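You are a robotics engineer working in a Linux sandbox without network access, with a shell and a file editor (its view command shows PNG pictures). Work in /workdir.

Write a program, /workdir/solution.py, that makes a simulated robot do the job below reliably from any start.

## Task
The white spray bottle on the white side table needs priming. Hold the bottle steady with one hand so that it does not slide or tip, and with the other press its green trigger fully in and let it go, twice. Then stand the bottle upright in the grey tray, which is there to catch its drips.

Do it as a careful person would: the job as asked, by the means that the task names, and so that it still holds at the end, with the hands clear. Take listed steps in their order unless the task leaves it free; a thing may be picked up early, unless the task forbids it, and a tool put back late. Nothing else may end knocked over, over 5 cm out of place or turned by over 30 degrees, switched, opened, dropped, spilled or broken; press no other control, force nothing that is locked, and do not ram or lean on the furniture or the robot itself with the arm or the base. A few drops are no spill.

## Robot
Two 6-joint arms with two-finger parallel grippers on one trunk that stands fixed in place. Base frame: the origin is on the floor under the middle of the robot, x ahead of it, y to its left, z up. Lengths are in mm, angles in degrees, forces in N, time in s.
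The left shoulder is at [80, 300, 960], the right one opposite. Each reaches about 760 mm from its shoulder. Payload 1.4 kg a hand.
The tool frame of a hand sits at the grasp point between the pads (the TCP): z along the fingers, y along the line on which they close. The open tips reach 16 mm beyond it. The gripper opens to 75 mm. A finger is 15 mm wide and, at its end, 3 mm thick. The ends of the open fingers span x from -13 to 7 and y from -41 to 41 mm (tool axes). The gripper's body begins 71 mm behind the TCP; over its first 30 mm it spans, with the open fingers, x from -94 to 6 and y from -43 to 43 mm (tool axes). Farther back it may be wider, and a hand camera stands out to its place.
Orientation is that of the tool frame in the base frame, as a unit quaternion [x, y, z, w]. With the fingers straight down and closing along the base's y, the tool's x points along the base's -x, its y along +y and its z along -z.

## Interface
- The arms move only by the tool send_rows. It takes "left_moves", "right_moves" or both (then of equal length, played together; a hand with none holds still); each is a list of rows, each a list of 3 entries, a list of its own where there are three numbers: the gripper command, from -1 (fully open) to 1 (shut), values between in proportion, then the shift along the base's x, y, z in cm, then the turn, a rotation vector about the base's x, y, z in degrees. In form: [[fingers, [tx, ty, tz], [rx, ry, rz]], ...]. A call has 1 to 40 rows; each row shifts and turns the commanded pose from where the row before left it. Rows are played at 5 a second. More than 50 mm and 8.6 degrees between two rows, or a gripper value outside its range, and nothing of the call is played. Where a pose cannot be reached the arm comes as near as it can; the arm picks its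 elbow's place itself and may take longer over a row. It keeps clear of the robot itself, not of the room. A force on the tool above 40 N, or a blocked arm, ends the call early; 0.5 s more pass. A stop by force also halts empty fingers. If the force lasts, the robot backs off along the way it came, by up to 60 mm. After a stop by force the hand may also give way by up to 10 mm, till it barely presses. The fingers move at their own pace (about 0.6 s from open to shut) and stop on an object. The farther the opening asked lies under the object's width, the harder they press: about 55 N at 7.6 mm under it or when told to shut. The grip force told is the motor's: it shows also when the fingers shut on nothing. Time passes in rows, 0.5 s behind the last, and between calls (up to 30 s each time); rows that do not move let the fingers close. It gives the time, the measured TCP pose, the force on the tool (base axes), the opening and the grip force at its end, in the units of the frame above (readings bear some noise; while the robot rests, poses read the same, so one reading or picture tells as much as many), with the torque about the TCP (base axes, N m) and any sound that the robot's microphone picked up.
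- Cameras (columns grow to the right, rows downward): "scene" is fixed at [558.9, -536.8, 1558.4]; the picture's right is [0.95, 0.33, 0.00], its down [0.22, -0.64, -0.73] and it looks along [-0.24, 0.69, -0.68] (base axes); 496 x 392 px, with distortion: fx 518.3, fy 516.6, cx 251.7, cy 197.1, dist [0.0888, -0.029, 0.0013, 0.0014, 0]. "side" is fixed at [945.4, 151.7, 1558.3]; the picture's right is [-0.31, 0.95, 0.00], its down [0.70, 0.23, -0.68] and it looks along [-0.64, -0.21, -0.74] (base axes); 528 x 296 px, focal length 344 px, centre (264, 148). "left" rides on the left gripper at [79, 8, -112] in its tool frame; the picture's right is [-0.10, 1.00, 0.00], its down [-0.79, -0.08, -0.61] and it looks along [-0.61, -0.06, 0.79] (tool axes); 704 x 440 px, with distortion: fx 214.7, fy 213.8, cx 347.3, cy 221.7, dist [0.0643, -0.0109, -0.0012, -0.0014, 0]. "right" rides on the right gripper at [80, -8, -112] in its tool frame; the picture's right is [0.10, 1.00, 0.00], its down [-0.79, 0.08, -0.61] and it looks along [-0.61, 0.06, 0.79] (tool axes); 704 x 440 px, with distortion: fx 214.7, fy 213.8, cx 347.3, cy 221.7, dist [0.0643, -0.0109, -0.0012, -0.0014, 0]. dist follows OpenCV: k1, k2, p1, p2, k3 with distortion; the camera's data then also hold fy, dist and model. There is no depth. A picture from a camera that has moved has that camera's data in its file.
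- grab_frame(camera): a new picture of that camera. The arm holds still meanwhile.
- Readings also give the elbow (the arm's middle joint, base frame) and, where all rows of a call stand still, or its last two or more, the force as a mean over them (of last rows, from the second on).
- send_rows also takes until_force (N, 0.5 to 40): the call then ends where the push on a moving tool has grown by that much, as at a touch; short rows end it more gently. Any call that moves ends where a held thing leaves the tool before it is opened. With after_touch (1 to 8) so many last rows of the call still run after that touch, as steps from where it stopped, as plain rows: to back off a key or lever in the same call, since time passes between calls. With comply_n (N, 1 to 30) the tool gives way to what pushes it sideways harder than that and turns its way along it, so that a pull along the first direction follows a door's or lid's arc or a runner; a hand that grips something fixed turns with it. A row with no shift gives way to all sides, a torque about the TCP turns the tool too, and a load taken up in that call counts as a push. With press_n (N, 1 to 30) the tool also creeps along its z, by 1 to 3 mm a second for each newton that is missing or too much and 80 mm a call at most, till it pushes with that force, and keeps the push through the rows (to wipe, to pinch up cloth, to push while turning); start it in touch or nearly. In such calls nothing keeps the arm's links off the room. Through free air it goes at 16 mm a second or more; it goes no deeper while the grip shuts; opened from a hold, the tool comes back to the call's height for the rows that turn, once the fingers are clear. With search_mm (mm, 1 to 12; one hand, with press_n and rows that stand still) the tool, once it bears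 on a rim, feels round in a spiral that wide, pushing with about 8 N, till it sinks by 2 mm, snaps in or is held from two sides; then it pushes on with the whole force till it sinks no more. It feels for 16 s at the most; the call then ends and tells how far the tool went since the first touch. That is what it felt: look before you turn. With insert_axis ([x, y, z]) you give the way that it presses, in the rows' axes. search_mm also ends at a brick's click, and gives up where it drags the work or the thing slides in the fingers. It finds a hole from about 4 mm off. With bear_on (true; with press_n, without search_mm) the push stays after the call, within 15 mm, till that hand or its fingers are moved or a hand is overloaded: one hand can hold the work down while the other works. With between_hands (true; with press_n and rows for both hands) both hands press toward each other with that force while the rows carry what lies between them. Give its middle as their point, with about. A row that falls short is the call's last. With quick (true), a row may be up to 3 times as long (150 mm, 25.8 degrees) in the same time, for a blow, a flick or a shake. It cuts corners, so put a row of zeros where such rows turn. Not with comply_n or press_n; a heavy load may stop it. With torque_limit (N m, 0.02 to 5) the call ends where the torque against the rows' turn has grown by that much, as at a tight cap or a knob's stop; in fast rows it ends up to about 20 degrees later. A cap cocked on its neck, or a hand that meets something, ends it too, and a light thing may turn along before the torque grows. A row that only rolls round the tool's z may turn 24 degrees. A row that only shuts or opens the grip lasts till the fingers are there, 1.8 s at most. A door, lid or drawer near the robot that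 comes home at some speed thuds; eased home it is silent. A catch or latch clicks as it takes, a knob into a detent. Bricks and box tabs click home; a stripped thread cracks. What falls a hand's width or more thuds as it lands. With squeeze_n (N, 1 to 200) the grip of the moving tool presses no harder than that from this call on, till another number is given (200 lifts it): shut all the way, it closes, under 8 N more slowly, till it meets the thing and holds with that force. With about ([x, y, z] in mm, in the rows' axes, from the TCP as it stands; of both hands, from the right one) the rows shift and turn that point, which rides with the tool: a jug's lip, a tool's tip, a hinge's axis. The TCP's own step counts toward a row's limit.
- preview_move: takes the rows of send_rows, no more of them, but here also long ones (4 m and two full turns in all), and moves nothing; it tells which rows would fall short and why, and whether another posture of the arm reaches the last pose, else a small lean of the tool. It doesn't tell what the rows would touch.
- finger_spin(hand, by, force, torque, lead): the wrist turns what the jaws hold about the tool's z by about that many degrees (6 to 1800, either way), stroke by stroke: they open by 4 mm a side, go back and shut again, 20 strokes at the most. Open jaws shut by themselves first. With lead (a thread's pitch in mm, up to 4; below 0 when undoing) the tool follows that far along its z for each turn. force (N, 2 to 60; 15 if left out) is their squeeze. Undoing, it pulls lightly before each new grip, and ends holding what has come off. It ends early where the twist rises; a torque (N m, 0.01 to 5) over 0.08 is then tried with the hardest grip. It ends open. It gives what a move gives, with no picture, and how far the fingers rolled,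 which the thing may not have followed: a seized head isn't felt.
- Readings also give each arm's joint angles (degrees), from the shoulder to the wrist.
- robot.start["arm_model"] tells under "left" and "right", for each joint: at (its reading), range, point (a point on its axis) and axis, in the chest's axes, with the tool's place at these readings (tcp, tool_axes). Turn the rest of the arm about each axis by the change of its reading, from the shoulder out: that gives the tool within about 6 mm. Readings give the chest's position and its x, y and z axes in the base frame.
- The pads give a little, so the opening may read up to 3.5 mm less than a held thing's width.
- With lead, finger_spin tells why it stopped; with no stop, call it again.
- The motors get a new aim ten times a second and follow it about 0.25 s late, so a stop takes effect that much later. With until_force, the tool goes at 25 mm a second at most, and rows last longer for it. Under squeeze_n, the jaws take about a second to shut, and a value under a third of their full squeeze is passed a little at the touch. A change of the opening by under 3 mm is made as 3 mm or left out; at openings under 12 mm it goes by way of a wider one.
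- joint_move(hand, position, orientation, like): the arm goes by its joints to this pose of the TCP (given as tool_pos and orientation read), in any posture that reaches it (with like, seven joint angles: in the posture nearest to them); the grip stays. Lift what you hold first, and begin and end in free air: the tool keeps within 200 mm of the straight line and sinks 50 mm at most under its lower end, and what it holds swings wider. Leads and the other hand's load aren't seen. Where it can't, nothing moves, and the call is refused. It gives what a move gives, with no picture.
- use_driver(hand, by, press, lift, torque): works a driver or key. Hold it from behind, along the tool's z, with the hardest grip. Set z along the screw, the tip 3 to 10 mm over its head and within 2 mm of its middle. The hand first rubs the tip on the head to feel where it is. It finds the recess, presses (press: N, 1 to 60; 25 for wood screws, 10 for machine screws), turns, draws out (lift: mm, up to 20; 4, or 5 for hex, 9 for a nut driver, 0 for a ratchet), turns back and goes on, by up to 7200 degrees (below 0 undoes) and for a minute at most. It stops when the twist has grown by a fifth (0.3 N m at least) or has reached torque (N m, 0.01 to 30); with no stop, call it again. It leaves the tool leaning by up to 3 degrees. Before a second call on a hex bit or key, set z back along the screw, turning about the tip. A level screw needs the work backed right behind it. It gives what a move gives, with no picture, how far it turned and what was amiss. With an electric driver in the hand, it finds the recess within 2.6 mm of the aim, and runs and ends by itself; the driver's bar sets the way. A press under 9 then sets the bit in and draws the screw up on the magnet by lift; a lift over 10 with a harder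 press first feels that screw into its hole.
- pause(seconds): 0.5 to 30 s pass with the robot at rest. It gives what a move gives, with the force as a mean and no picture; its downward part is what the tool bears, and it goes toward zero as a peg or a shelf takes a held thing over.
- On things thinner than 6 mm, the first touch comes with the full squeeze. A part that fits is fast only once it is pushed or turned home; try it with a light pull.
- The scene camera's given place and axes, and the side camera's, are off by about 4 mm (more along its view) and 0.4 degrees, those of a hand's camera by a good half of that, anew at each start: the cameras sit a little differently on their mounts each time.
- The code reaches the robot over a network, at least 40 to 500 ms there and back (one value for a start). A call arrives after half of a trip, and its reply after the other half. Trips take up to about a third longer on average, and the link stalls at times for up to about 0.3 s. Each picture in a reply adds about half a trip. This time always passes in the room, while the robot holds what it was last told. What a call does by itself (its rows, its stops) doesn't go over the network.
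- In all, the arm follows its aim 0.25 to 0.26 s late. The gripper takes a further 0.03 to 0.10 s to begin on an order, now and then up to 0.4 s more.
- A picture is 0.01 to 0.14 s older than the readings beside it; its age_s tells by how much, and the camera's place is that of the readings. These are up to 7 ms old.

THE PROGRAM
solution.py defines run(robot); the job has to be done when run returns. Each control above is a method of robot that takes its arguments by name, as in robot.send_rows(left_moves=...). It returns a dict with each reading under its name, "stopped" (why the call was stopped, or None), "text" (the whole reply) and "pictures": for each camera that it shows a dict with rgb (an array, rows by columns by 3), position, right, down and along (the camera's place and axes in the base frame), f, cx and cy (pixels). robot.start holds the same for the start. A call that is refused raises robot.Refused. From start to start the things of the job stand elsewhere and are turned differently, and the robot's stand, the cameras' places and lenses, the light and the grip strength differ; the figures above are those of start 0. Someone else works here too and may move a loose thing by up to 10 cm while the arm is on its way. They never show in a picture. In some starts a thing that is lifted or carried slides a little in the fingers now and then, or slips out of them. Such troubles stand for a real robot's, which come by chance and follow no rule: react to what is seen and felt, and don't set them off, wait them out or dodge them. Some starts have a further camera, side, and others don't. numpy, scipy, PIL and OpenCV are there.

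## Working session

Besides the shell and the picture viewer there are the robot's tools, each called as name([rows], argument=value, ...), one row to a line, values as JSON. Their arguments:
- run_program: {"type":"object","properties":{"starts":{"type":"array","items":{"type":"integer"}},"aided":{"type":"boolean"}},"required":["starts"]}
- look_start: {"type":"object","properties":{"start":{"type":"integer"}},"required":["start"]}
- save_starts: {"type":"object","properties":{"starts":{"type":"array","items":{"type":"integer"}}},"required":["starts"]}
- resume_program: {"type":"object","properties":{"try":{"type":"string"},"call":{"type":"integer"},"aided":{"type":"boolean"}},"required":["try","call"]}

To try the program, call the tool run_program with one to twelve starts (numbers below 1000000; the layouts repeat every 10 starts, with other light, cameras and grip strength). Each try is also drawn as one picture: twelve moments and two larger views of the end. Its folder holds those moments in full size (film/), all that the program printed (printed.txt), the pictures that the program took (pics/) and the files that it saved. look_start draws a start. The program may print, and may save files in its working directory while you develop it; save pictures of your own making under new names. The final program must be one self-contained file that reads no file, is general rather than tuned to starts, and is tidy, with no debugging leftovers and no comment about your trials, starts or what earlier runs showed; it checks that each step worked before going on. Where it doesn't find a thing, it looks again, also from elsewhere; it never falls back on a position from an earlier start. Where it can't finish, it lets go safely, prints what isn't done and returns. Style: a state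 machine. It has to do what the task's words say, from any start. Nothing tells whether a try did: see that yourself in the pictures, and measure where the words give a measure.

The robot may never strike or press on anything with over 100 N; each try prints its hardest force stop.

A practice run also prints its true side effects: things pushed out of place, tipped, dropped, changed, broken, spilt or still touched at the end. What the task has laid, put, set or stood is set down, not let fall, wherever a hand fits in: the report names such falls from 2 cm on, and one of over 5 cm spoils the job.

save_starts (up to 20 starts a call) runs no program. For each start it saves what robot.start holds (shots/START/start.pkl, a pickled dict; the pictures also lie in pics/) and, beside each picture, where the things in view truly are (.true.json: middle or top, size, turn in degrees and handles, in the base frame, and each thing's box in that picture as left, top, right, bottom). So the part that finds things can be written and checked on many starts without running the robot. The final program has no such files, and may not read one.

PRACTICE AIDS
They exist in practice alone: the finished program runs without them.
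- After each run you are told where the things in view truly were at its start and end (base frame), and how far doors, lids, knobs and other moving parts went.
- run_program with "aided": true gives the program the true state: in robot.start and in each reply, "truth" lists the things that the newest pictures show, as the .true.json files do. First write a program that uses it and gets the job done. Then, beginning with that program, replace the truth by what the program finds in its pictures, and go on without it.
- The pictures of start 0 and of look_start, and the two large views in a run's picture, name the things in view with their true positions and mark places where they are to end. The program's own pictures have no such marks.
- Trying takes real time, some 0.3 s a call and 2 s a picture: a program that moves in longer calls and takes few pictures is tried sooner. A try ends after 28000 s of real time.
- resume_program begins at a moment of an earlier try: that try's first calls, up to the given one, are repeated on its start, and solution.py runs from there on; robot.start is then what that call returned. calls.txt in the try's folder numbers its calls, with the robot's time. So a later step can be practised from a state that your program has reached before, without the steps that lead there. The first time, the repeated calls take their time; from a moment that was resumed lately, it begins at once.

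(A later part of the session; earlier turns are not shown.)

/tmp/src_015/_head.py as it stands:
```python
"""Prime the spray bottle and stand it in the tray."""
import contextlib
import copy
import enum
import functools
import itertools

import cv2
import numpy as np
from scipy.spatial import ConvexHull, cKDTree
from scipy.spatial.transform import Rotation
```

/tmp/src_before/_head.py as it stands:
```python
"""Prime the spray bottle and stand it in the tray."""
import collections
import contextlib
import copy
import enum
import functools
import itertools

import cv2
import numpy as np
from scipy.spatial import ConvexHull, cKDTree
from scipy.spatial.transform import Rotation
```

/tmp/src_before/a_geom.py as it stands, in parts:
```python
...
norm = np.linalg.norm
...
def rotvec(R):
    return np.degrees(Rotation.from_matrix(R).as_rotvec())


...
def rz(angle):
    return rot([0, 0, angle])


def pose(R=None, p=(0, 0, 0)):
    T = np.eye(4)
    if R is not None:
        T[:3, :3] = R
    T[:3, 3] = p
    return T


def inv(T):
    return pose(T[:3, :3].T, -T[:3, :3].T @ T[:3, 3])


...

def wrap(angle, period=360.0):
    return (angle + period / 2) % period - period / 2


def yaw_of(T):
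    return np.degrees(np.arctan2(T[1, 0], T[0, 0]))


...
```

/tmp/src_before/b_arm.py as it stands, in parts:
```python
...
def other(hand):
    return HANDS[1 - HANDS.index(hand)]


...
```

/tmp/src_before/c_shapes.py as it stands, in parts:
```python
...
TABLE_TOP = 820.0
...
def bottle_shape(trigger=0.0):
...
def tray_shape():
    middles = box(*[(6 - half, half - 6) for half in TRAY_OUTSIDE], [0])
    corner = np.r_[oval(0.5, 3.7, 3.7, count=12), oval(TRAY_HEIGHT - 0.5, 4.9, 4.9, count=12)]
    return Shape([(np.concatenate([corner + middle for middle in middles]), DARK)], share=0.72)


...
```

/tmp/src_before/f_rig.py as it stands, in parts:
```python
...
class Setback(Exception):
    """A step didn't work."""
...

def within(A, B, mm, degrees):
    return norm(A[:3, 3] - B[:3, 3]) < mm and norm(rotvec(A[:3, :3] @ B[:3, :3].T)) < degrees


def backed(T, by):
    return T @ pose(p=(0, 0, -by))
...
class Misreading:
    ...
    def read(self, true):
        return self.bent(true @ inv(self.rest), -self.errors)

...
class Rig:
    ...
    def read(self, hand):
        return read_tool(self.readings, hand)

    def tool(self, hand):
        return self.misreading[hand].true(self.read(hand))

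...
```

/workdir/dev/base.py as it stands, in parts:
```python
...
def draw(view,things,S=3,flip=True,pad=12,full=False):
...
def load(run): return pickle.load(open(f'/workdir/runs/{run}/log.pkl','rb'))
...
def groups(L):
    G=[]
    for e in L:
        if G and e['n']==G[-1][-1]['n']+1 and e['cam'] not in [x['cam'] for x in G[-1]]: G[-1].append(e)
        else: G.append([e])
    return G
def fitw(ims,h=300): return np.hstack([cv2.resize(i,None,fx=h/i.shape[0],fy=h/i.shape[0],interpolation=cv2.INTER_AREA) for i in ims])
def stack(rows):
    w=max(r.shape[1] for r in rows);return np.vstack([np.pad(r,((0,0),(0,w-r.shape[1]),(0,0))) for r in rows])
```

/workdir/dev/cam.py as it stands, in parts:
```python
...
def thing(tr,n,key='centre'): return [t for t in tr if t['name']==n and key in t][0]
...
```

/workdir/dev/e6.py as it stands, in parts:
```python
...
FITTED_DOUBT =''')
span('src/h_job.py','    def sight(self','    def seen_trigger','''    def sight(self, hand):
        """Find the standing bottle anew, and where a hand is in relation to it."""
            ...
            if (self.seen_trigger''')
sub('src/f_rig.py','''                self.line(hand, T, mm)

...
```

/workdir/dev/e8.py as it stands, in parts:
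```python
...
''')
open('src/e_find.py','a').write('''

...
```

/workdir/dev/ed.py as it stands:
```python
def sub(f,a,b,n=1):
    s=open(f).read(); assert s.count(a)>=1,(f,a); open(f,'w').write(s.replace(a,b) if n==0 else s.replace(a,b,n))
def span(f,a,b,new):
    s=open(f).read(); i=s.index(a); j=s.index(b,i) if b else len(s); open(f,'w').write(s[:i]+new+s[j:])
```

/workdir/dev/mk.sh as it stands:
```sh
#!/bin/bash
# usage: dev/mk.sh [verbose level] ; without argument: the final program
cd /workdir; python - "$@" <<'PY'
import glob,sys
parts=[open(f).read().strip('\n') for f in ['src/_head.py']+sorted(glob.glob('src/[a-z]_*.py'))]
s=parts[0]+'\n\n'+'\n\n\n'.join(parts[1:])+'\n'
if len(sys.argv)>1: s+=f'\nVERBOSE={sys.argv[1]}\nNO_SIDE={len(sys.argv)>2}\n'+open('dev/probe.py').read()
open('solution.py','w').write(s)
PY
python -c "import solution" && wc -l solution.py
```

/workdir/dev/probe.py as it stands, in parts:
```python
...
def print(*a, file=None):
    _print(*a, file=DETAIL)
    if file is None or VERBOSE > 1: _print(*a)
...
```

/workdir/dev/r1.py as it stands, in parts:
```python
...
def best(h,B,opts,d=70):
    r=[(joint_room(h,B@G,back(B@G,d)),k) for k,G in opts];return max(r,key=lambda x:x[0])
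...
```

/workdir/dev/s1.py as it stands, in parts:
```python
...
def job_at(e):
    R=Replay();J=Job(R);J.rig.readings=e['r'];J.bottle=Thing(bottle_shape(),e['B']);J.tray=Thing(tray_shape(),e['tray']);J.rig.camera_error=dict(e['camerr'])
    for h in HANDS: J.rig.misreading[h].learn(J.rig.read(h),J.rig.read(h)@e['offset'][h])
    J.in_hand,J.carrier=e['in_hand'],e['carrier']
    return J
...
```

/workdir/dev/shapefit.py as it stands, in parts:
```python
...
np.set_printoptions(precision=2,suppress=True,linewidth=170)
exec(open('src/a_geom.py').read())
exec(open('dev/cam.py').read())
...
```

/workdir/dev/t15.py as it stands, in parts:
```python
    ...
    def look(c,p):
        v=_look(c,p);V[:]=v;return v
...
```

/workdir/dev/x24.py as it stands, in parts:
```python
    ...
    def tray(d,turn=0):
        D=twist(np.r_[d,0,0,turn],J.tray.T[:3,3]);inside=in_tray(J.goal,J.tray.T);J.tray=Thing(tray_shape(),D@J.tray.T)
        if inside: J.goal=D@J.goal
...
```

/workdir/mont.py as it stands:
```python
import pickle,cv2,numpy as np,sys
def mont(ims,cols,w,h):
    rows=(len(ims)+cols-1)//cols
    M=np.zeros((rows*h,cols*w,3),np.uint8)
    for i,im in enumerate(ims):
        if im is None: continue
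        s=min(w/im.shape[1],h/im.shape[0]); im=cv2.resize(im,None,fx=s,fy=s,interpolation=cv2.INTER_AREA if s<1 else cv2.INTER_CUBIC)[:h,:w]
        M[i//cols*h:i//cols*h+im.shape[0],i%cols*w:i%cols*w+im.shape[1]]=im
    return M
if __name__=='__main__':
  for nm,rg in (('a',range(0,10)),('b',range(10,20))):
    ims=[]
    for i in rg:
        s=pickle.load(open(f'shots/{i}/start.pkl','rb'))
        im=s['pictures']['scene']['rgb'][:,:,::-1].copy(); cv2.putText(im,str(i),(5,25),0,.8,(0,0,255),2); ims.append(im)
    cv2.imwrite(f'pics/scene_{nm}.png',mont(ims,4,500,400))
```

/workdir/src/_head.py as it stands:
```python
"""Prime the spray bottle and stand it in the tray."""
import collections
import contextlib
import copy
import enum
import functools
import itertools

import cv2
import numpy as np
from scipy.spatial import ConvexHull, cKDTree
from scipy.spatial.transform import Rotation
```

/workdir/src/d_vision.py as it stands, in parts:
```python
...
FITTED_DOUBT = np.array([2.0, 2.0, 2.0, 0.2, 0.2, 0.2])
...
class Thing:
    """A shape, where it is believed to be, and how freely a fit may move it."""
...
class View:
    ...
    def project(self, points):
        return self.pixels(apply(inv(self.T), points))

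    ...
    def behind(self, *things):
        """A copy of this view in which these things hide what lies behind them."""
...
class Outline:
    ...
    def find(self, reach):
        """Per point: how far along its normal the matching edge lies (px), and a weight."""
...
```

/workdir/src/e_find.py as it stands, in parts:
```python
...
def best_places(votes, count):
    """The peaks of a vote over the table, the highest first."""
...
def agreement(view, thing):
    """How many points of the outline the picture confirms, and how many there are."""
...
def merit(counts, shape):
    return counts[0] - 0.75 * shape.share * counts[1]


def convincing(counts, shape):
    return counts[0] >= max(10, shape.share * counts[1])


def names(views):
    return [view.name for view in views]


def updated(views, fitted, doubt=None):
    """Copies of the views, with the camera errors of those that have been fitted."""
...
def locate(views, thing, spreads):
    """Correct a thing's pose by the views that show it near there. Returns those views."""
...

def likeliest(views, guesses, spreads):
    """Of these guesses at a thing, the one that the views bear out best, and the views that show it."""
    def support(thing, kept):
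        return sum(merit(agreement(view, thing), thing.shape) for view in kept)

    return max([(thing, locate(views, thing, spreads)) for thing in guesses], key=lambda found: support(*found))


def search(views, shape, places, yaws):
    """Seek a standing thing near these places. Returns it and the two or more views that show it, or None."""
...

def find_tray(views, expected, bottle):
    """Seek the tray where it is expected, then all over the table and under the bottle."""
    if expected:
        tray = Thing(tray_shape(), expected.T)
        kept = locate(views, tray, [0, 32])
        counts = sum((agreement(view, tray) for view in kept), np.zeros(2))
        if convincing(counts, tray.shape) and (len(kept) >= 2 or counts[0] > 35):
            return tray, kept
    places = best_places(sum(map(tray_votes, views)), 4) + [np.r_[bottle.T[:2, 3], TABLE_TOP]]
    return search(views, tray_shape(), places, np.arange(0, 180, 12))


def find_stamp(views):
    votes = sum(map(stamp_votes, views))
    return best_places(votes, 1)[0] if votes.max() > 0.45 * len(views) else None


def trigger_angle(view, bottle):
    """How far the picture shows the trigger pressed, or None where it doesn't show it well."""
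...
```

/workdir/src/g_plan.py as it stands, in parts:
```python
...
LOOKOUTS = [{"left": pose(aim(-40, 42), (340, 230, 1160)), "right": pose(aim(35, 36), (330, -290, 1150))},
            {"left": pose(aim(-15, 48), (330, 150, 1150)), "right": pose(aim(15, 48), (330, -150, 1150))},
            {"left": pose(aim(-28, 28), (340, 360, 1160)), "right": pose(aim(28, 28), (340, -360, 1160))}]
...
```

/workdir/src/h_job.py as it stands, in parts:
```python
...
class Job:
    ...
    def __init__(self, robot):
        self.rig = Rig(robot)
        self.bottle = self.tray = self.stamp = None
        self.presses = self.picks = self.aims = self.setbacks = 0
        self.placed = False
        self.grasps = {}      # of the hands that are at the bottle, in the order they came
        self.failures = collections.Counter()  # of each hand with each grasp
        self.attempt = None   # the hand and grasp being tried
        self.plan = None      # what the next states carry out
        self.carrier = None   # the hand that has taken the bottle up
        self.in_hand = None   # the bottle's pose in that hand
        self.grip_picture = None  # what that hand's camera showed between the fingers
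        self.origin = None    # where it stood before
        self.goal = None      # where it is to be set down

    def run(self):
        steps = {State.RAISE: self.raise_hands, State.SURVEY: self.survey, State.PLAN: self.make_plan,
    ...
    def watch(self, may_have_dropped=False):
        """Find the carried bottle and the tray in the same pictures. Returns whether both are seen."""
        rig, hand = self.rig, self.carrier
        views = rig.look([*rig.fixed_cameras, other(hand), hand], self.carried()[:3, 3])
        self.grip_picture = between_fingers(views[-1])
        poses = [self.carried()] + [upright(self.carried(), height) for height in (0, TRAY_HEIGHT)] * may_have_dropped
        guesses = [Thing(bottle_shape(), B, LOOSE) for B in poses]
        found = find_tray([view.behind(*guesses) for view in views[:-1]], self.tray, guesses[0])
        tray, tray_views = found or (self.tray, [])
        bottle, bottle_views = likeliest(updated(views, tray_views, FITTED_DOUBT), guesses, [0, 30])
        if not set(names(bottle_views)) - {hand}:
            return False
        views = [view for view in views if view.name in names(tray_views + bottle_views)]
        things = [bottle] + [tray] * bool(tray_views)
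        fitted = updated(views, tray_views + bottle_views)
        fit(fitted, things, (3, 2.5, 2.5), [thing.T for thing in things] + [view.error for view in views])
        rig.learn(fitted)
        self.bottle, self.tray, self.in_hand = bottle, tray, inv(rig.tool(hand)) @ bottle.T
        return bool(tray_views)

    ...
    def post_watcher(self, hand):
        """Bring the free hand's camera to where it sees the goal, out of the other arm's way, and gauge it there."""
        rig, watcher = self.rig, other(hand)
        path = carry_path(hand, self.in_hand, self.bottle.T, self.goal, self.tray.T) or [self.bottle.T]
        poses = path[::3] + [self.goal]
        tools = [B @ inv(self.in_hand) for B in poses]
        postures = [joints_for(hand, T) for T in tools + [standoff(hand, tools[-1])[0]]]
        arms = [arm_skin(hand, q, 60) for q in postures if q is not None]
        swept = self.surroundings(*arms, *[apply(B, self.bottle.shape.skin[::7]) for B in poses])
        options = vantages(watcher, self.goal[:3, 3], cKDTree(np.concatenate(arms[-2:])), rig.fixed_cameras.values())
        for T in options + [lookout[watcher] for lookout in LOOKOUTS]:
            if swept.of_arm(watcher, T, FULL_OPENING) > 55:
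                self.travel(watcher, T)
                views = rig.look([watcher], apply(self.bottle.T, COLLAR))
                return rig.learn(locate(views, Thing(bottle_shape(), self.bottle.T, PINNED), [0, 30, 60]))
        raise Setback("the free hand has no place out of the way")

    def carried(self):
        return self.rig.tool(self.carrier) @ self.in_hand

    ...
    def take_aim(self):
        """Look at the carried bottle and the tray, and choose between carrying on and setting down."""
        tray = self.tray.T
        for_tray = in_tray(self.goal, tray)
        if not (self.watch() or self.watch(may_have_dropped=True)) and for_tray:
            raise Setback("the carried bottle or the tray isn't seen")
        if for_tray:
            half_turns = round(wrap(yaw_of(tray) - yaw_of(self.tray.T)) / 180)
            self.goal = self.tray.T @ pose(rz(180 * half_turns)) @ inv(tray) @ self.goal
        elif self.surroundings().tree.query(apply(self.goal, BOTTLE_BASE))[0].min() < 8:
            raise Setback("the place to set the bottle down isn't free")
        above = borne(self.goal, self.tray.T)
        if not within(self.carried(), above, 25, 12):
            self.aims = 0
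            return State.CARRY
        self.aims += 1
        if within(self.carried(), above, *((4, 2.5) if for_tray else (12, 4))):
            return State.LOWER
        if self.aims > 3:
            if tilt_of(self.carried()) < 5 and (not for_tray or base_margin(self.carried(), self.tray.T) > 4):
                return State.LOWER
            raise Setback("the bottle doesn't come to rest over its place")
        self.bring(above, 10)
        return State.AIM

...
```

View /workdir/pics/t15.png

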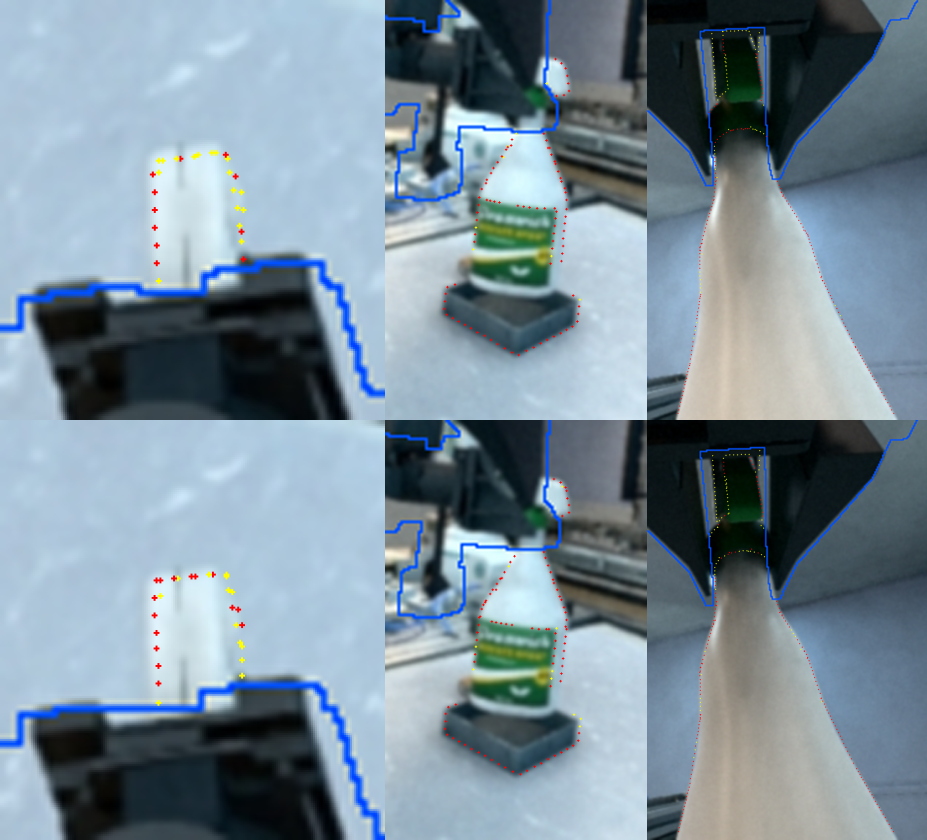

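```bash
cd /workdir; for s in 41 46 48; do ls runs/026_start$s; ls runs/026_start$s/pics | sed 's/.*_//' | sort | uniq -c; done; cat dev/s7.sh; cat dev/s7.py; cat dev/base.py; cat dev/ed.py
```

```text
calls.txt
detail.txt
film.png
hops.pkl
printed.txt
solution.py
calls.txt
detail.txt
film.png
hops.pkl
printed.txt
solution.py
calls.txt
detail.txt
film.png
hops.pkl
printed.txt
solution.py
#!/bin/bash
cd /workdir; export OMP_NUM_THREADS=1 OPENBLAS_NUM_THREADS=1
python dev/s7.py 023_start2 023_start3 024_start22 024_start23 024_start24 024_start25 024_start28 024_start29 029_start50 029_start51 029_start52 029_start53 > /tmp/a1 2>&1 &
python dev/s7.py 025_start30 025_start32 025_start34 025_start35 025_start37 025_start38 025_start39 029_start5{4,5,6,7,8,9} > /tmp/a2 2>&1 ; wait; cat /tmp/a1 /tmp/a2
"""fully sequential replay of surveys and watches; error of the bottle's middle relative to the tray"""
exec(open('/workdir/dev/s1.py').read().split("if __name__")[0])
if os.path.exists(os.environ.get('PATCH','-')): exec(open(os.environ['PATCH']).read())
noside=int(os.environ.get('NOSIDE',0))
END={50:(576,103),51:(437,223),52:(696,35),53:(722,120),54:(586,35),55:(601,-86),56:(670,129),57:(445,46),58:(631,-28),59:(698,-47)}
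def tb(g,name='spray bottle'):
    for x in g:
        if x['truth'] and any(t['name']==name and 'centre' in t for t in x['truth']): return x['truth']
ALL=[];t0=time.process_time();FAIL=0
for run in sys.argv[1:]:
    L=load(run);n=int(run[9:]);out=run[1:3]+'/'+run[9:];Tt=true_tray(start_truth(n%10));errs=[];i=0
    R=Replay();J=Job(R);K=[];_learn=J.rig.learn
    def learn(v): K.extend(v);_learn(v)
    J.rig.learn=learn
    lastlower=max([e['n'] for e in L if e['state']=='lower'],default=0)
    while i<len(L):
        e=L[i];g=[e];J.rig.readings=e['r']
        if e['state'] in('hold','reach_trigger','pick','press','let_go'): J.carrier=None
        if e['carrier'] and not J.carrier:
            h=J.carrier=e['carrier'];J.rig.misreading[h].learn(J.rig.read(h),J.rig.read(h)@e['offset'][h]);J.in_hand=J.as_gripped=e['in_hand'];J.bottle=Thing(bottle_shape(),e['B'])
        if e['cam']!='scene' or e['state'] not in('survey','take_aim','lower','recover'): i+=1;continue
        while i+len(g)<len(L) and L[i+len(g)]['n']==g[-1]['n']+1 and L[i+len(g)]['cam'] not in [x['cam'] for x in g]: g.append(L[i+len(g)])
        i+=len(g);tr=tb(g)
        if noside: g=[x for x in g if x['cam']!='side']
        R.g={x['cam']:x for x in g};J.rig.fixed_cameras=[c for c in R.g if c not in HANDS];K.clear()
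        if e['state']=='survey':
            J.travel=lambda *a:None;LO=LOOKOUTS[:];LOOKOUTS[1:]=[]
            try: J.survey();ok=True
            except Setback: ok=False
            LOOKOUTS[:]=LO
        else:
            if e['state']=='recover' and e['in_hand'] is not None: J.in_hand=inv(J.rig.tool(J.carrier))@read_tool(e['r'],J.carrier)@e['offset'][J.carrier]@e['in_hand']
            ok=J.watch(e['state']=='recover') or J.watch(True)
        miss=''.join({'scene':'C','side':'S','left':'L','right':'R'}[c] for c in R.g if c not in names(K) and (c!=e['carrier']))
        if not ok: out+=' '+e['state'][0]+'!';FAIL+=1;continue
        centre=thing(tr,'spray bottle')['centre'] if tr else np.r_[END[n],958] if n in END and g[-1]['n']>=lastlower else None
        if tb(g,'housing tray'): Tt=true_tray(tb(g,'housing tray'))
        if centre is not None:
            d=(apply(J.bottle.T,[2.3,0,135])-centre-(J.tray.T-Tt)[:3,3])@Tt[:3,:3]
            if norm(centre[:2]-Tt[:2,3])<40: out+=f' {e["state"][0]}({d[0]:.0f},{d[1]:.0f},{d[2]:.0f})';errs.append((e['state']!='survey',*d))
            else: out+=f' {e["state"][0]}{norm(d):.0f}'
        else: out+=' '+e['state'][0]
        if miss: out+='-'+miss
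    print(out,flush=True);ALL+=errs
A=np.array(ALL);W=A[A[:,0]==1][:,1:];print('watch rms',np.sqrt((W**2).mean(0)),'max',abs(W).max(0),'n',len(W),'fails',FAIL,'cpu',round(time.process_time()-t0))
import sys,json,pickle,time,glob,os; sys.path.insert(0,'/workdir')
from mont import mont
for _f in ['/workdir/src/_head.py']+sorted(glob.glob('/workdir/src/[a-z]_*.py')): exec(compile(open(_f).read(),_f,'exec'))
np.set_printoptions(precision=1,suppress=True,linewidth=190)
def thing(tr,n,key='centre'): return [t for t in tr if t['name']==n and key in t][0]
def true_bottle(tr):
    b=thing(tr,'spray bottle');R=rz(b['yaw']+180)
    return pose(R,np.array(b['centre'])+R@[-2.3,0,-135])
def true_tray(tr):
    b=thing(tr,'housing tray');return pose(rz(b['yaw']),np.array(b['centre'])-[0,0,14])
def start_truth(i): return sum([json.load(open(f))['things'] for f in glob.glob(f'/workdir/shots/{i}/pics/*.true.json')],[])
def draw(view,things,S=3,flip=True,pad=12,full=False):
    os_=[Outline(view.behind(*things[:i]),t) for i,t in enumerate(things)];os_=[o for o in os_ if len(o)]
    q=np.concatenate([o.uv for o in os_]) if os_ and not full else np.array([[0,0],view.size])
    lo=np.maximum(q.min(0)-pad,0).astype(int);hi=(q.max(0)+pad).astype(int)
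    im=view.image[lo[1]:hi[1],lo[0]:hi[0],::-1].astype(np.uint8).copy()
    h=view.hidden[lo[1]:hi[1],lo[0]:hi[0]];im[(h>0)&(cv2.erode(h,np.ones((3,3),np.uint8))==0)]=(255,80,0)
    im=cv2.resize(im,None,fx=S,fy=S,interpolation=cv2.INTER_CUBIC)
    for o in os_:
        off,w=o.find(2.5)
        for u,ok in zip((o.uv-lo+.5)*S-.5,(abs(off)<1.3)&(w>.2)): cv2.circle(im,tuple(np.round(u).astype(int)),max(1,S//2),(0,0,255) if ok else (0,255,255),-1)
    return im[::-1,::-1].copy() if flip and view.name in HANDS else im
def tools(r): return {h:read_tool(r,h) for h in HANDS}

def load(run): return pickle.load(open(f'/workdir/runs/{run}/log.pkl','rb'))
def logged_view(e,point=None,learnt=True):
    p=dict(e['pic']);p['rgb']=cv2.imdecode(p['jpg'],1);v=View(e['cam'],p,e['r'])
    T={h:read_tool(e['r'],h)@(e['offset'][h] if learnt else np.eye(4)) for h in HANDS}
    if v.name in HANDS: v.error=T[v.name]@inv(v.tool)
    elif learnt and v.name in e['camerr']: v.error,v.doubt=e['camerr'][v.name],FITTED_DOUBT
    v.hide_robot(np.array([560,0,TABLE_TOP]) if point is None else point,T);return v
def groups(L):
    G=[]
    for e in L:
        if G and e['n']==G[-1][-1]['n']+1 and e['cam'] not in [x['cam'] for x in G[-1]]: G[-1].append(e)
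        else: G.append([e])
    return G
def fitw(ims,h=300): return np.hstack([cv2.resize(i,None,fx=h/i.shape[0],fy=h/i.shape[0],interpolation=cv2.INTER_AREA) for i in ims])
def stack(rows):
    w=max(r.shape[1] for r in rows);return np.vstack([np.pad(r,((0,0),(0,w-r.shape[1]),(0,0))) for r in rows])
def sub(f,a,b,n=1):
    s=open(f).read(); assert s.count(a)>=1,(f,a); open(f,'w').write(s.replace(a,b) if n==0 else s.replace(a,b,n))
def span(f,a,b,new):
    s=open(f).read(); i=s.index(a); j=s.index(b,i) if b else len(s); open(f,'w').write(s[:i]+new+s[j:])ls: cannot access 'runs/026_start41/pics': No such file or directory
ls: cannot access 'runs/026_start46/pics': No such file or directory
ls: cannot access 'runs/026_start48/pics': No such file or directory
```

```bash
cd /workdir; cat > dev/u1.py <<'E'
"""merit of true and false locks on the expected tray in logged watches (no side camera)"""
exec(open('/workdir/dev/s1.py').read().split("if __name__")[0])
rng=np.random.default_rng(1);OUT=[]
for run in sys.argv[1:]:
    for g in groups(load(run)):
        e=g[0]
        if e['state']!='take_aim' or e['cam']!='scene' or len(g)<3 or rng.random()<0.3: continue
        g=[x for x in g if x['cam']!='side'][:3]
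        J=job_at(e);J.rig.robot.g={x['cam']:x for x in g};h=J.carrier
        if other(h) not in J.rig.robot.g: continue
        views=[v.behind(Thing(bottle_shape(),J.carried())) for v in J.rig.look(['scene',other(h)],J.carried()[:3,3])]
        T0=J.tray.T
        for k in range(7):
            a=rng.uniform(0,360);d=0 if k==0 else rng.uniform(20,100)
            t=Thing(tray_shape(),pose(rz(yaw_of(T0)+(k>3)*rng.uniform(-30,30)),T0[:3,3]+d*rz(a)[:,0]))
            kept=locate(views,t,[0,32]);c=sum((agreement(v,t) for v in kept),np.zeros(2))
            if not convincing(c,t.shape): OUT.append((k,d,0,0,0,0,0));continue
            # where the lock puts the tray relative to the cameras
            err=max(norm((inv(v.error)@t.T)[:3,3]-(inv(w.error)@T0)[:3,3]) for v in kept for w in views if w.name==v.name)
            pix=max(norm(v.project(t.T[:3,3])-w.project(T0[:3,3])) for v in kept for w in views if w.name==v.name)
            OUT.append((k,d,len(kept),c[0],c[1],merit(c,t.shape),pix))
pickle.dump(OUT,open(f'/tmp/u1_{sys.argv[1]}.pkl','wb'))
E
export OMP_NUM_THREADS=1 OPENBLAS_NUM_THREADS=1
(python dev/u1.py 034_start6{0,1,2,3,4} 029_start5{0,1,2,3,4} &  python dev/u1.py 034_start6{5,6,7,8,9} 029_start5{5,6,7,8,9}; wait)
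python - <<'E'
import pickle,glob,numpy as np
np.set_printoptions(precision=1,suppress=True,linewidth=200)
A=np.array(sum([pickle.load(open(f,'rb')) for f in glob.glob('/tmp/u1_*.pkl')],[]))
T=A[A[:,0]==0];print('unshifted',len(T),'none',(T[:,2]==0).sum(),'single',(T[:,2]==1).sum(),'two',(T[:,2]==2).sum())
print(T[T[:,2]==1][:,3:][np.argsort(T[T[:,2]==1][:,5])].T)
F=A[(A[:,0]>0)];print('shifted',len(F),'none',(F[:,2]==0).sum())
for n in (1,2):
    G=F[(F[:,2]==n)&(F[:,6]>4.5)];print(n,'false',len(G),'of',(F[:,2]==n).sum());print(G[np.argsort(-G[:,5])][:25,[1,3,4,5,6]].T)
E
```

```text
unshifted 78 none 0 single 20 two 58
[[16.  28.  30.  30.  47.  45.  45.  45.  55.  55.  55.  55.  74.  62.  79.  80.  72.  73.  77.  85. ]
 [18.  32.  30.  30.  53.  49.  49.  46.  61.  61.  61.  61.  87.  63.  93.  93.  76.  76.  83.  88. ]
 [ 6.3 10.7 13.8 13.8 18.4 18.5 18.5 20.2 22.1 22.1 22.1 22.1 27.  28.  28.8 29.8 31.  32.  32.2 37.5]
 [ 1.   2.7  1.5  1.3  0.1  0.   0.1  0.2  0.   0.   0.   0.1  1.   3.9  2.6  1.   1.8  0.   1.5  0.1]]
shifted 468 none 284
1 false 25 of 116
[[46.7 99.5 54.6 63.5 45.6 43.  49.2 54.6 74.8 48.8 81.  84.5 70.2 90.6 63.  51.2 67.2 74.5 53.1 44.7 59.1 70.  78.8 55.6 67.1]
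 [87.  51.  65.  61.  57.  62.  63.  61.  41.  45.  36.  33.  33.  40.  37.  29.  26.  33.  19.  16.  15.  15.  15.  12.  11. ]
 [95.  53.  81.  74.  70.  80.  84.  81.  47.  55.  44.  39.  39.  53.  48.  35.  30.  44.  21.  16.  16.  17.  19.  15.  14. ]
 [35.7 22.4 21.3 21.  19.2 18.8 17.6 17.3 15.6 15.3 12.2 11.9 11.9 11.4 11.1 10.1  9.8  9.2  7.7  7.4  6.4  5.8  4.7  3.9  3.4]
 [ 8.  94.3  7.6 15.3 18.6  5.1  9.8 16.3 95.1  8.4 13.5  6.8  6.8 89.8  5.   4.9  5.3  7.7  7.3  5.3  4.7  4.9  9.6 26.1  8.4]]
2 false 16 of 68
[[ 25.7  31.3  45.2  28.   41.9  41.9  40.9  46.7  40.9  46.1  32.6  49.7  53.2  67.2  54.   31. ]
 [173.  173.  176.  168.  140.  116.  102.  130.   84.   81.   75.   79.   71.   98.   68.   75. ]
 [179.  179.  187.  178.  164.  123.  116.  174.   89.   89.   83.   92.   79.  130.   76.   93. ]
 [ 76.3  76.3  75.   71.9  51.4  49.6  39.4  36.   35.9  32.9  30.2  29.3  28.3  27.8  27.   24.8]
 [  5.8   5.8   8.1   5.1   5.5   6.    8.4   5.4   4.9   6.9   6.2   4.7   8.6  11.1   5.9  20.3]]
```

```bash
cd /workdir; python - <<'E'
s=open('dev/u1.py').read()
s=s.replace("            OUT.append((k,d,len(kept)","            if k and pix>13 and merit(c,t.shape)>8: IM.append(fitw([draw(v,[t],S=2,pad=50) for v in kept],260));print(run,e['n'],round(d),names(kept),c,round(pix))\n            OUT.append((k,d,len(kept)")
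s=s.replace("OUT=[]","OUT=[];IM=[]")+"pickle.dump(IM,open(f'/tmp/u2_{sys.argv[1]}.pkl','wb'))\n"
open('dev/u2.py','w').write(s)
E
export OMP_NUM_THREADS=1 OPENBLAS_NUM_THREADS=1
(python dev/u2.py 034_start6{0,1,2,3,4} 029_start5{0,1,2,3,4} >/tmp/b1 &  python dev/u2.py 034_start6{5,6,7,8,9} 029_start5{5,6,7,8,9} >/tmp/b2; wait); cat /tmp/b1 /tmp/b2
python - <<'E'
exec(open('/workdir/dev/base.py').read())
I=pickle.load(open('/tmp/u2_034_start60.pkl','rb'))+pickle.load(open('/tmp/u2_034_start65.pkl','rb'))
cv2.imwrite('pics/u2.png',stack([np.hstack(I[i:i+4]) for i in range(0,len(I),4)]))
E
```

```text
034_start62 172 75 ['left'] [41. 47.] 95
029_start52 113 64 ['left'] [61. 74.] 15
029_start52 126 99 ['left'] [51. 53.] 94
034_start69 146 81 ['left'] [36. 44.] 14
029_start55 102 91 ['left'] [40. 53.] 90
029_start55 134 46 ['left'] [57. 70.] 19
029_start55 134 31 ['scene', 'left'] [75. 93.] 20
029_start58 105 55 ['right'] [61. 81.] 16
```

View /workdir/pics/u2.png

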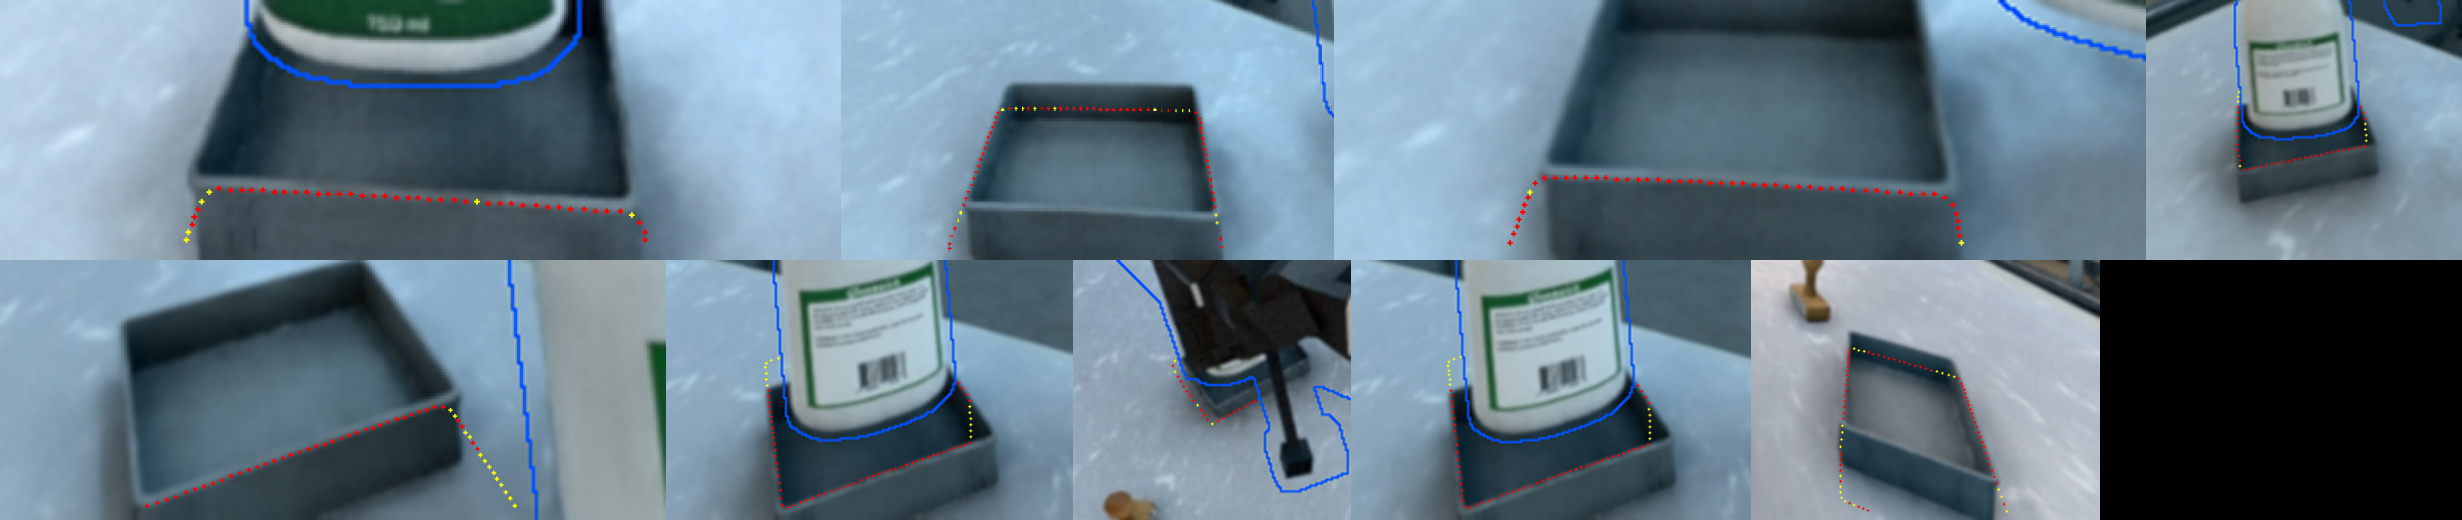

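```bash
cd /workdir; cat runs/02[3-69]_*/printed.txt runs/034_*/printed.txt | grep -E "^[A-Z_]+:" | sed 's/left/H/;s/right/H/g' | cut -c1-90 | sort | uniq -c | sort -rn; grep -lE "doesn't see the bottle where|has shifted" runs/02[3-69]_*/printed.txt runs/034_*/printed.txt
```

```text
     23 LIFT: the bottle has slipped in the H hand
      8 CARRY: the bottle has slipped in the H hand
      6 WITHDRAW: the H arm stopped (stopped in row 1 (left hand): the held thing left the tool; t
      3 PRESS: the trigger didn't go fully in
      3 AIM: the carried bottle or the tray isn't seen
      2 LIFT: the H arm stopped (stopped (H hand): the held thing H the tool; the commanded pose i
      1 WITHDRAW: the H arm stopped (stopped in row 1 (H hand): the held thing H the tool; the com
      1 PRESS: the H arm stopped (stopped in row 5 (H hand): the held thing H the tool; the comman
      1 PRESS: the H arm stopped (stopped in row 3 (left hand): the held thing left the tool; the 
      1 PICK: the H hand doesn't see the bottle where it stood
      1 LOWER: the bottle doesn't stand flat
      1 LIFT: the H arm stopped (stopped (left hand): the held thing left the tool; the commanded 
      1 LET_GO: the trigger didn't come back
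      1 LET_GO: the bottle has shifted before the H hand
      1 CARRY: the bottle has slipped from the H hand
      1 CARRY: the H arm stopped (stopped (H hand): the held thing H the tool; the commanded pose 
      1 CARRY: the H arm doesn't reach that far
      1 CARRY: the H arm doesn't follow
      1 AIM: the H arm doesn't reach that far
runs/023_start1/printed.txt
runs/026_start47/printed.txt
```

```bash
cd /workdir; export OMP_NUM_THREADS=1 OPENBLAS_NUM_THREADS=1; cp -r src /tmp/src_034; (NOSIDE=1 bash dev/s7.sh > /tmp/before_noside.txt); grep "watch rms" /tmp/before_noside.txt
python - <<'E'
exec(open('dev/ed.py').read())
f='src/e_find.py'
sub(f,'''def likeliest(views, guesses, spreads):
    """Of these guesses at a thing, the one that the views bear out best, and the views that show it."""
    def support(thing, kept):
        return sum(merit(agreement(view, thing), thing.shape) for view in kept)

    return max([(thing, locate(views, thing, spreads)) for thing in guesses], key=lambda found: support(*found))
''','''def likeliest(finds):
    """Of these pairs of a thing and the views that show it, the one that is borne out best."""
    return max(finds, key=lambda find: sum(merit(agreement(view, find[0]), find[0].shape) for view in find[1]),
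               default=None)
''')
span(f,'def find_tray','def find_stamp','''def find_tray(views, expected, bottle):
    """Seek the tray where it is expected; unless it is just there, all over the table and under the bottle."""
    finds = []
    if expected:
        tray = Thing(tray_shape(), expected.T)
        kept = locate(views, tray, [0, 32])
        counts = sum((agreement(view, tray) for view in kept), np.zeros(2))
        if convincing(counts, tray.shape):
            if within(tray.T, expected.T, 15, 8) and (len(kept) >= 2 or merit(counts, tray.shape) > 9):
                return tray, kept
            if len(kept) >= 2:
                finds.append((tray, kept))
    places = best_places(sum(map(tray_votes, views)), 4) + [np.r_[bottle.T[:2, 3], TABLE_TOP]]
    finds.append(search(views, tray_shape(), places, np.arange(0, 180, 12)))
    return likeliest(filter(None, finds))


''')
w='''def within(A, B, mm, degrees):
    return norm(A[:3, 3] - B[:3, 3]) < mm and norm(rotvec(A[:3, :3] @ B[:3, :3].T)) < degrees


'''
sub('src/f_rig.py',w,'')
sub('src/a_geom.py','def wrap(',w+'def wrap(')
f='src/h_job.py'
sub(f,'''        bottle, bottle_views = likeliest(updated(views, tray_views, FITTED_DOUBT), guesses, [0, 30])
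''','''        gauged = updated(views, tray_views, FITTED_DOUBT)
        bottle, bottle_views = likeliest([(guess, locate(gauged, guess, [0, 30])) for guess in guesses])
''')
sub(f,'''        self.goal = None      # where it is to be set down
''','''        self.goal = None      # where it is to be set down
        self.blind_spots = []  # poses from which the free hand's camera has failed to see it there
''')
sub(f,'''        for T in options + [lookout[watcher] for lookout in LOOKOUTS]:
''','''        options = [T for T in options if not any(within(T, spot, 100, 25) for spot in self.blind_spots)]
        for T in options + [lookout[watcher] for lookout in LOOKOUTS]:
''')
sub(f,'''            raise Setback("the carried bottle or the tray isn't seen")''','''            self.blind_spots.append(self.rig.tool(other(self.carrier)))
            raise Setback("the carried bottle or the tray isn't seen")''')
E
NOSIDE=1 bash dev/s7.sh > /tmp/after_noside.txt; grep "watch rms" /tmp/after_noside.txt; diff /tmp/before_noside.txt /tmp/after_noside.txt
```

```text
watch rms [1.5 2.4 1.4] max [4.  8.3 2.5] n 28 fails 3 cpu 131
watch rms [1.6 1.3 1.3] max [6.3 2.5 2.6] n 27 fails 0 cpu 133
watch rms [1.5 2.3 1.4] max [4.  8.3 2.5] n 28 fails 0 cpu 119
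watch rms [1.6 1.3 1.3] max [6.3 2.5 2.6] n 27 fails 0 cpu 129
8c8
< 24/29 s9-C s6-C t6-C t! t! t! t(0,3,2)-C l(1,5,2)-C s(4,2,-3)
---
> 24/29 s9-C s6-C t6-C t6-C t6-C t3-C t(1,2,1)-C l(1,5,2)-C s(3,2,-3)
13c13
< watch rms [1.5 2.4 1.4] max [4.  8.3 2.5] n 28 fails 3 cpu 131
---
> watch rms [1.5 2.3 1.4] max [4.  8.3 2.5] n 28 fails 0 cpu 119
27c27
< watch rms [1.6 1.3 1.3] max [6.3 2.5 2.6] n 27 fails 0 cpu 133
---
> watch rms [1.6 1.3 1.3] max [6.3 2.5 2.6] n 27 fails 0 cpu 129
```

```bash
cd /workdir; export OMP_NUM_THREADS=1 OPENBLAS_NUM_THREADS=1; bash dev/s7.sh | grep -E "watch rms|!"; (python dev/s7.py 034_start6{0,1,2,3,4} > /tmp/c1 & python dev/s7.py 034_start6{5,6,7,8,9} > /tmp/c2; wait); cat /tmp/c1 /tmp/c2 | cut -c1-260
```

```text
watch rms [1.7 2.8 1.3] max [ 5.2 13.3  2.4] n 28 fails 0 cpu 157
watch rms [1.4 1.4 1.3] max [5.3 2.5 2.8] n 27 fails 0 cpu 144
34/60 s s t t t l s t t t t t t t l s
34/61 s t t t l s s t t t t t t-C t-C t t t l-C s
34/62 s s s t t t t t t t t t l s
34/63 s s s t t l s r l s t t t t t t t t r t t t l s s s t t t t t t l s
34/64 s s t t t t t l s
34/65 s s t t t l s
34/66 s s s t t l s t t t t t t t t t t t t t t t t t t-C t-C r! t-C t-C t t l s t t t t t t-C t-C t-C l-C s
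34/67 s t t l s s t t t t l s
34/68 s s r l s t r l s r l s t t t t t t t l s
34/69 s s t t t t t l sTraceback (most recent call last):
  File "/workdir/dev/s7.py", line 45, in <module>
    A=np.array(ALL);W=A[A[:,0]==1][:,1:];print('watch rms',np.sqrt((W**2).mean(0)),'max',abs(W).max(0),'n',len(W),'fails',FAIL,'cpu',round(time.process_time()-t0))
                        ~^^^^^
IndexError: too many indices for array: array is 1-dimensional, but 2 were indexed
Traceback (most recent call last):
  File "/workdir/dev/s7.py", line 45, in <module>
    A=np.array(ALL);W=A[A[:,0]==1][:,1:];print('watch rms',np.sqrt((W**2).mean(0)),'max',abs(W).max(0),'n',len(W),'fails',FAIL,'cpu',round(time.process_time()-t0))
                        ~^^^^^
IndexError: too many indices for array: array is 1-dimensional, but 2 were indexed
```

```bash
cd /workdir; cat dev/q9.py; echo ------; cat dev/q10.py; echo ------; cat dev/q11.py; echo; dev/mk.sh; awk 'length>120{print FILENAME": "FNR": "length}' solution.py; python -m pyflakes solution.py 2>&1 | head; python - <<'E'
import re,ast
s=open('/workdir/solution.py').read();t=ast.parse(s)
names=set()
for n in ast.walk(t):
    if isinstance(n,(ast.FunctionDef,ast.ClassDef)): names.add(n.name)
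for n in t.body:
    if isinstance(n,ast.Assign):
        for x in ast.walk(n.targets[0]):
            if isinstance(x,ast.Name): names.add(x.id)
print([n for n in names if len(re.findall(r'\b'+n+r'\b',s))<2])
print([a for a in set(re.findall(r'self\.(\w+)',s)) if len(re.findall(r'\.'+a+r'\b',s))<2 and a not in names])
E
```

```text
exec(open('/workdir/dev/p2.py').read().split("if __name__")[0])
W=float(sys.argv[1])
def joint_room(hand, *poses):
    room = np.inf
    for T in poses:
        q = joints_for(hand, T)
        if q is None:
            return -90.0
        room = min(room, (q - JOINT_LOW-[0,0,W,0,0,0]).min(), (JOINT_HIGH - q).min())
    return room
for i in range(10):
    J=job(i);out=f'{i}'
    for k in range(6):
        st=J.make_plan()
        if st is State.HOLD:
            h,a,b=J.plan;out+=f' | prime {h[0]} {desc(a)} + {desc(b)} el{joints_for(h,J.bottle.T@a.T)[2]:.0f},{joints_for(other(h),J.bottle.T@b.T)[2]:.0f}';J.presses=2
        elif st is State.PICK:
            h,g,D=J.plan;out+=f'\n     carry {h[0]} {desc(g)} {D[:2,3]} ask{wrap(yaw_of(D)-yaw_of(J.tray.T),180):.0f} el{joints_for(h,J.bottle.T@g.T)[2]:.0f},{joints_for(h,shifted(D,41*UP)@g.T)[2]:.0f} c{carrying_cost(h,g,J.bottle.T):.2f},{carrying_cost(h,g,D):.2f}';J.bottle.T=D
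        else: out+=f' {st.name}';break
    print(out)
------
exec(open('/workdir/dev/p2.py').read().split("if __name__")[0])
S=bottle_shape();head=cKDTree(S.skin[(S.skin[:,2]>227)&~((S.skin[:,0]>30)&(S.skin[:,2]<248))]);trig=cKDTree(S.skin[(S.skin[:,0]>30)&(S.skin[:,2]>200)&(S.skin[:,2]<248)]);body=cKDTree(S.skin[S.skin[:,2]<200])
F=skin(np.reshape(finger_pieces(75),(2,-1,3)),1.5)
for g in TRIGGER_PINCHES[:13]:
    out=desc(g)
    for s in [(0,0,0),(-5,0,0),(-5,0,3),(-8,0,0),(-8,0,3)]:
        P=apply(g.T,F)+s;out+=f' | h{head.query(P)[0].min():.1f} t{trig.query(P)[0].min():.1f} b{body.query(P)[0].min():.1f}'
    P=apply(g.T,skin(np.reshape(finger_pieces(47),(2,-1,3)),1.0))+(-6,0,0)
    fr=P[(P[:,0]>15)&(abs(P[:,1])<6)];re=P[(P[:,0]<0)&(abs(P[:,1])<3)]
    print(out,f' top front {fr[:,2].max():.0f} rear {re[:,2].max():.0f}')
------
exec(open('/workdir/dev/p2.py').read().split("if __name__")[0])
import glob
for f in sorted(glob.glob('shots/*/start.pkl'),key=lambda f:int(f.split('/')[1])):
    s=pickle.load(open(f,'rb'));print(f.split('/')[1],{k:(np.round(p['position']),round(p['f'])) for k,p in s['pictures'].items() if k not in HANDS})
J=job(3);J.presses=2;J.bottle.T=pose(rz(-170),(549,34,820));J.make_plan();h,g,D=J.plan;print(h,desc(g),D[:3,3])
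arm=cKDTree(np.r_[arm_skin(h,joints_for(h,D@g.T),60),arm_skin(h,joints_for(h,standoff(h,D@g.T)[0]),60)])
point=D[:3,3];target=point+100*UP
for az in range(-90,91,15):
    o=''
    for pitch,dist in itertools.product((38,50,62),(330,400,480)):
        sight=aim(az,pitch-11)[:,2];eye=target-dist*sight;T=pose(aim(az,pitch),eye)@pose(p=(-80,0,112))
        if joint_room(other(h),T)>8:
            rays=np.concatenate([np.linspace(eye,point+height*UP,12) for height in (20,120)])
            o+=f' p{pitch}/d{dist}:{arm.query(rays)[0].min():.0f},c{Obstacles(arm.data).of_arm(other(h),T,75):.0f}'
    print(az,o)

1616 solution.py
solution.py: 841: 121
solution.py: 1270: 128
python3.13: No module named pyflakes
['__len__']
[]
```

```bash
cd /workdir; cat dev/p2.py; sed -n '841p;1270p' solution.py
```

```text
exec(open('/workdir/dev/base.py').read())
def desc(g): return f'az{yaw_of(g.T@pose(ry(-90))):.0f} p{np.degrees(np.arcsin(-g.T[2,2])):.0f} w{g.width} e{g.ease:.1f}'
class Fake:
    Refused=KeyError
    def __init__(s,st): s.start=st
def job(i):
    J=Job(Fake(pickle.load(open(f'shots/{i}/start.pkl','rb'))));tr=start_truth(i)
    J.bottle=Thing(bottle_shape(),true_bottle(tr));J.tray=Thing(tray_shape(),true_tray(tr));J.stamp=np.r_[thing(tr,'rubber stamp')['centre'][:2],820]
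    return J
if __name__=='__main__':
  print([round(joint_room(h,l[h])) for l in LOOKOUTS for h in HANDS])
  for i in range(10):
    J=job(i);t=time.time()
    H,hold,pinch=J.priming_plan()
    print(i,H,desc(hold),desc(pinch))
    for k in range(4):
        t=time.time();h,g,D=J.carrying_plan(*tray_poses(J.tray.T));J.in_hand=inv(g.T);J.goal=D;W=[]
        J.travel=lambda w,T:W.append((T[:3,3],round(yaw_of(T@pose(ry(-90)))),round(np.degrees(np.arcsin(-T[2,2])))))
        J.post_watcher(h)
        print('    carry',h,desc(g),D[:3,3],'askew',round(wrap(yaw_of(D)-yaw_of(J.tray.T),180)),'turn',round(wrap(yaw_of(D)-yaw_of(J.bottle.T))),[round(carrying_cost(h,g,x),2) for x in (J.bottle.T,D)],'hops',len(carry_path(h,J.in_hand,J.bottle.T,D,J.tray.T)),round(time.time()-t,1),'watcher',*W[0])
        J.bottle.T=D
        if in_tray(D,J.tray.T): break
        slopes = np.array([departure(self.bent(read, nudge), read, read[:3, 3]) / SIGHTING_DOUBT for nudge in np.eye(6)])
        """Correct a hand's place before the bottle; if its picture is unclear, make sure that the bottle still stands there."""
```

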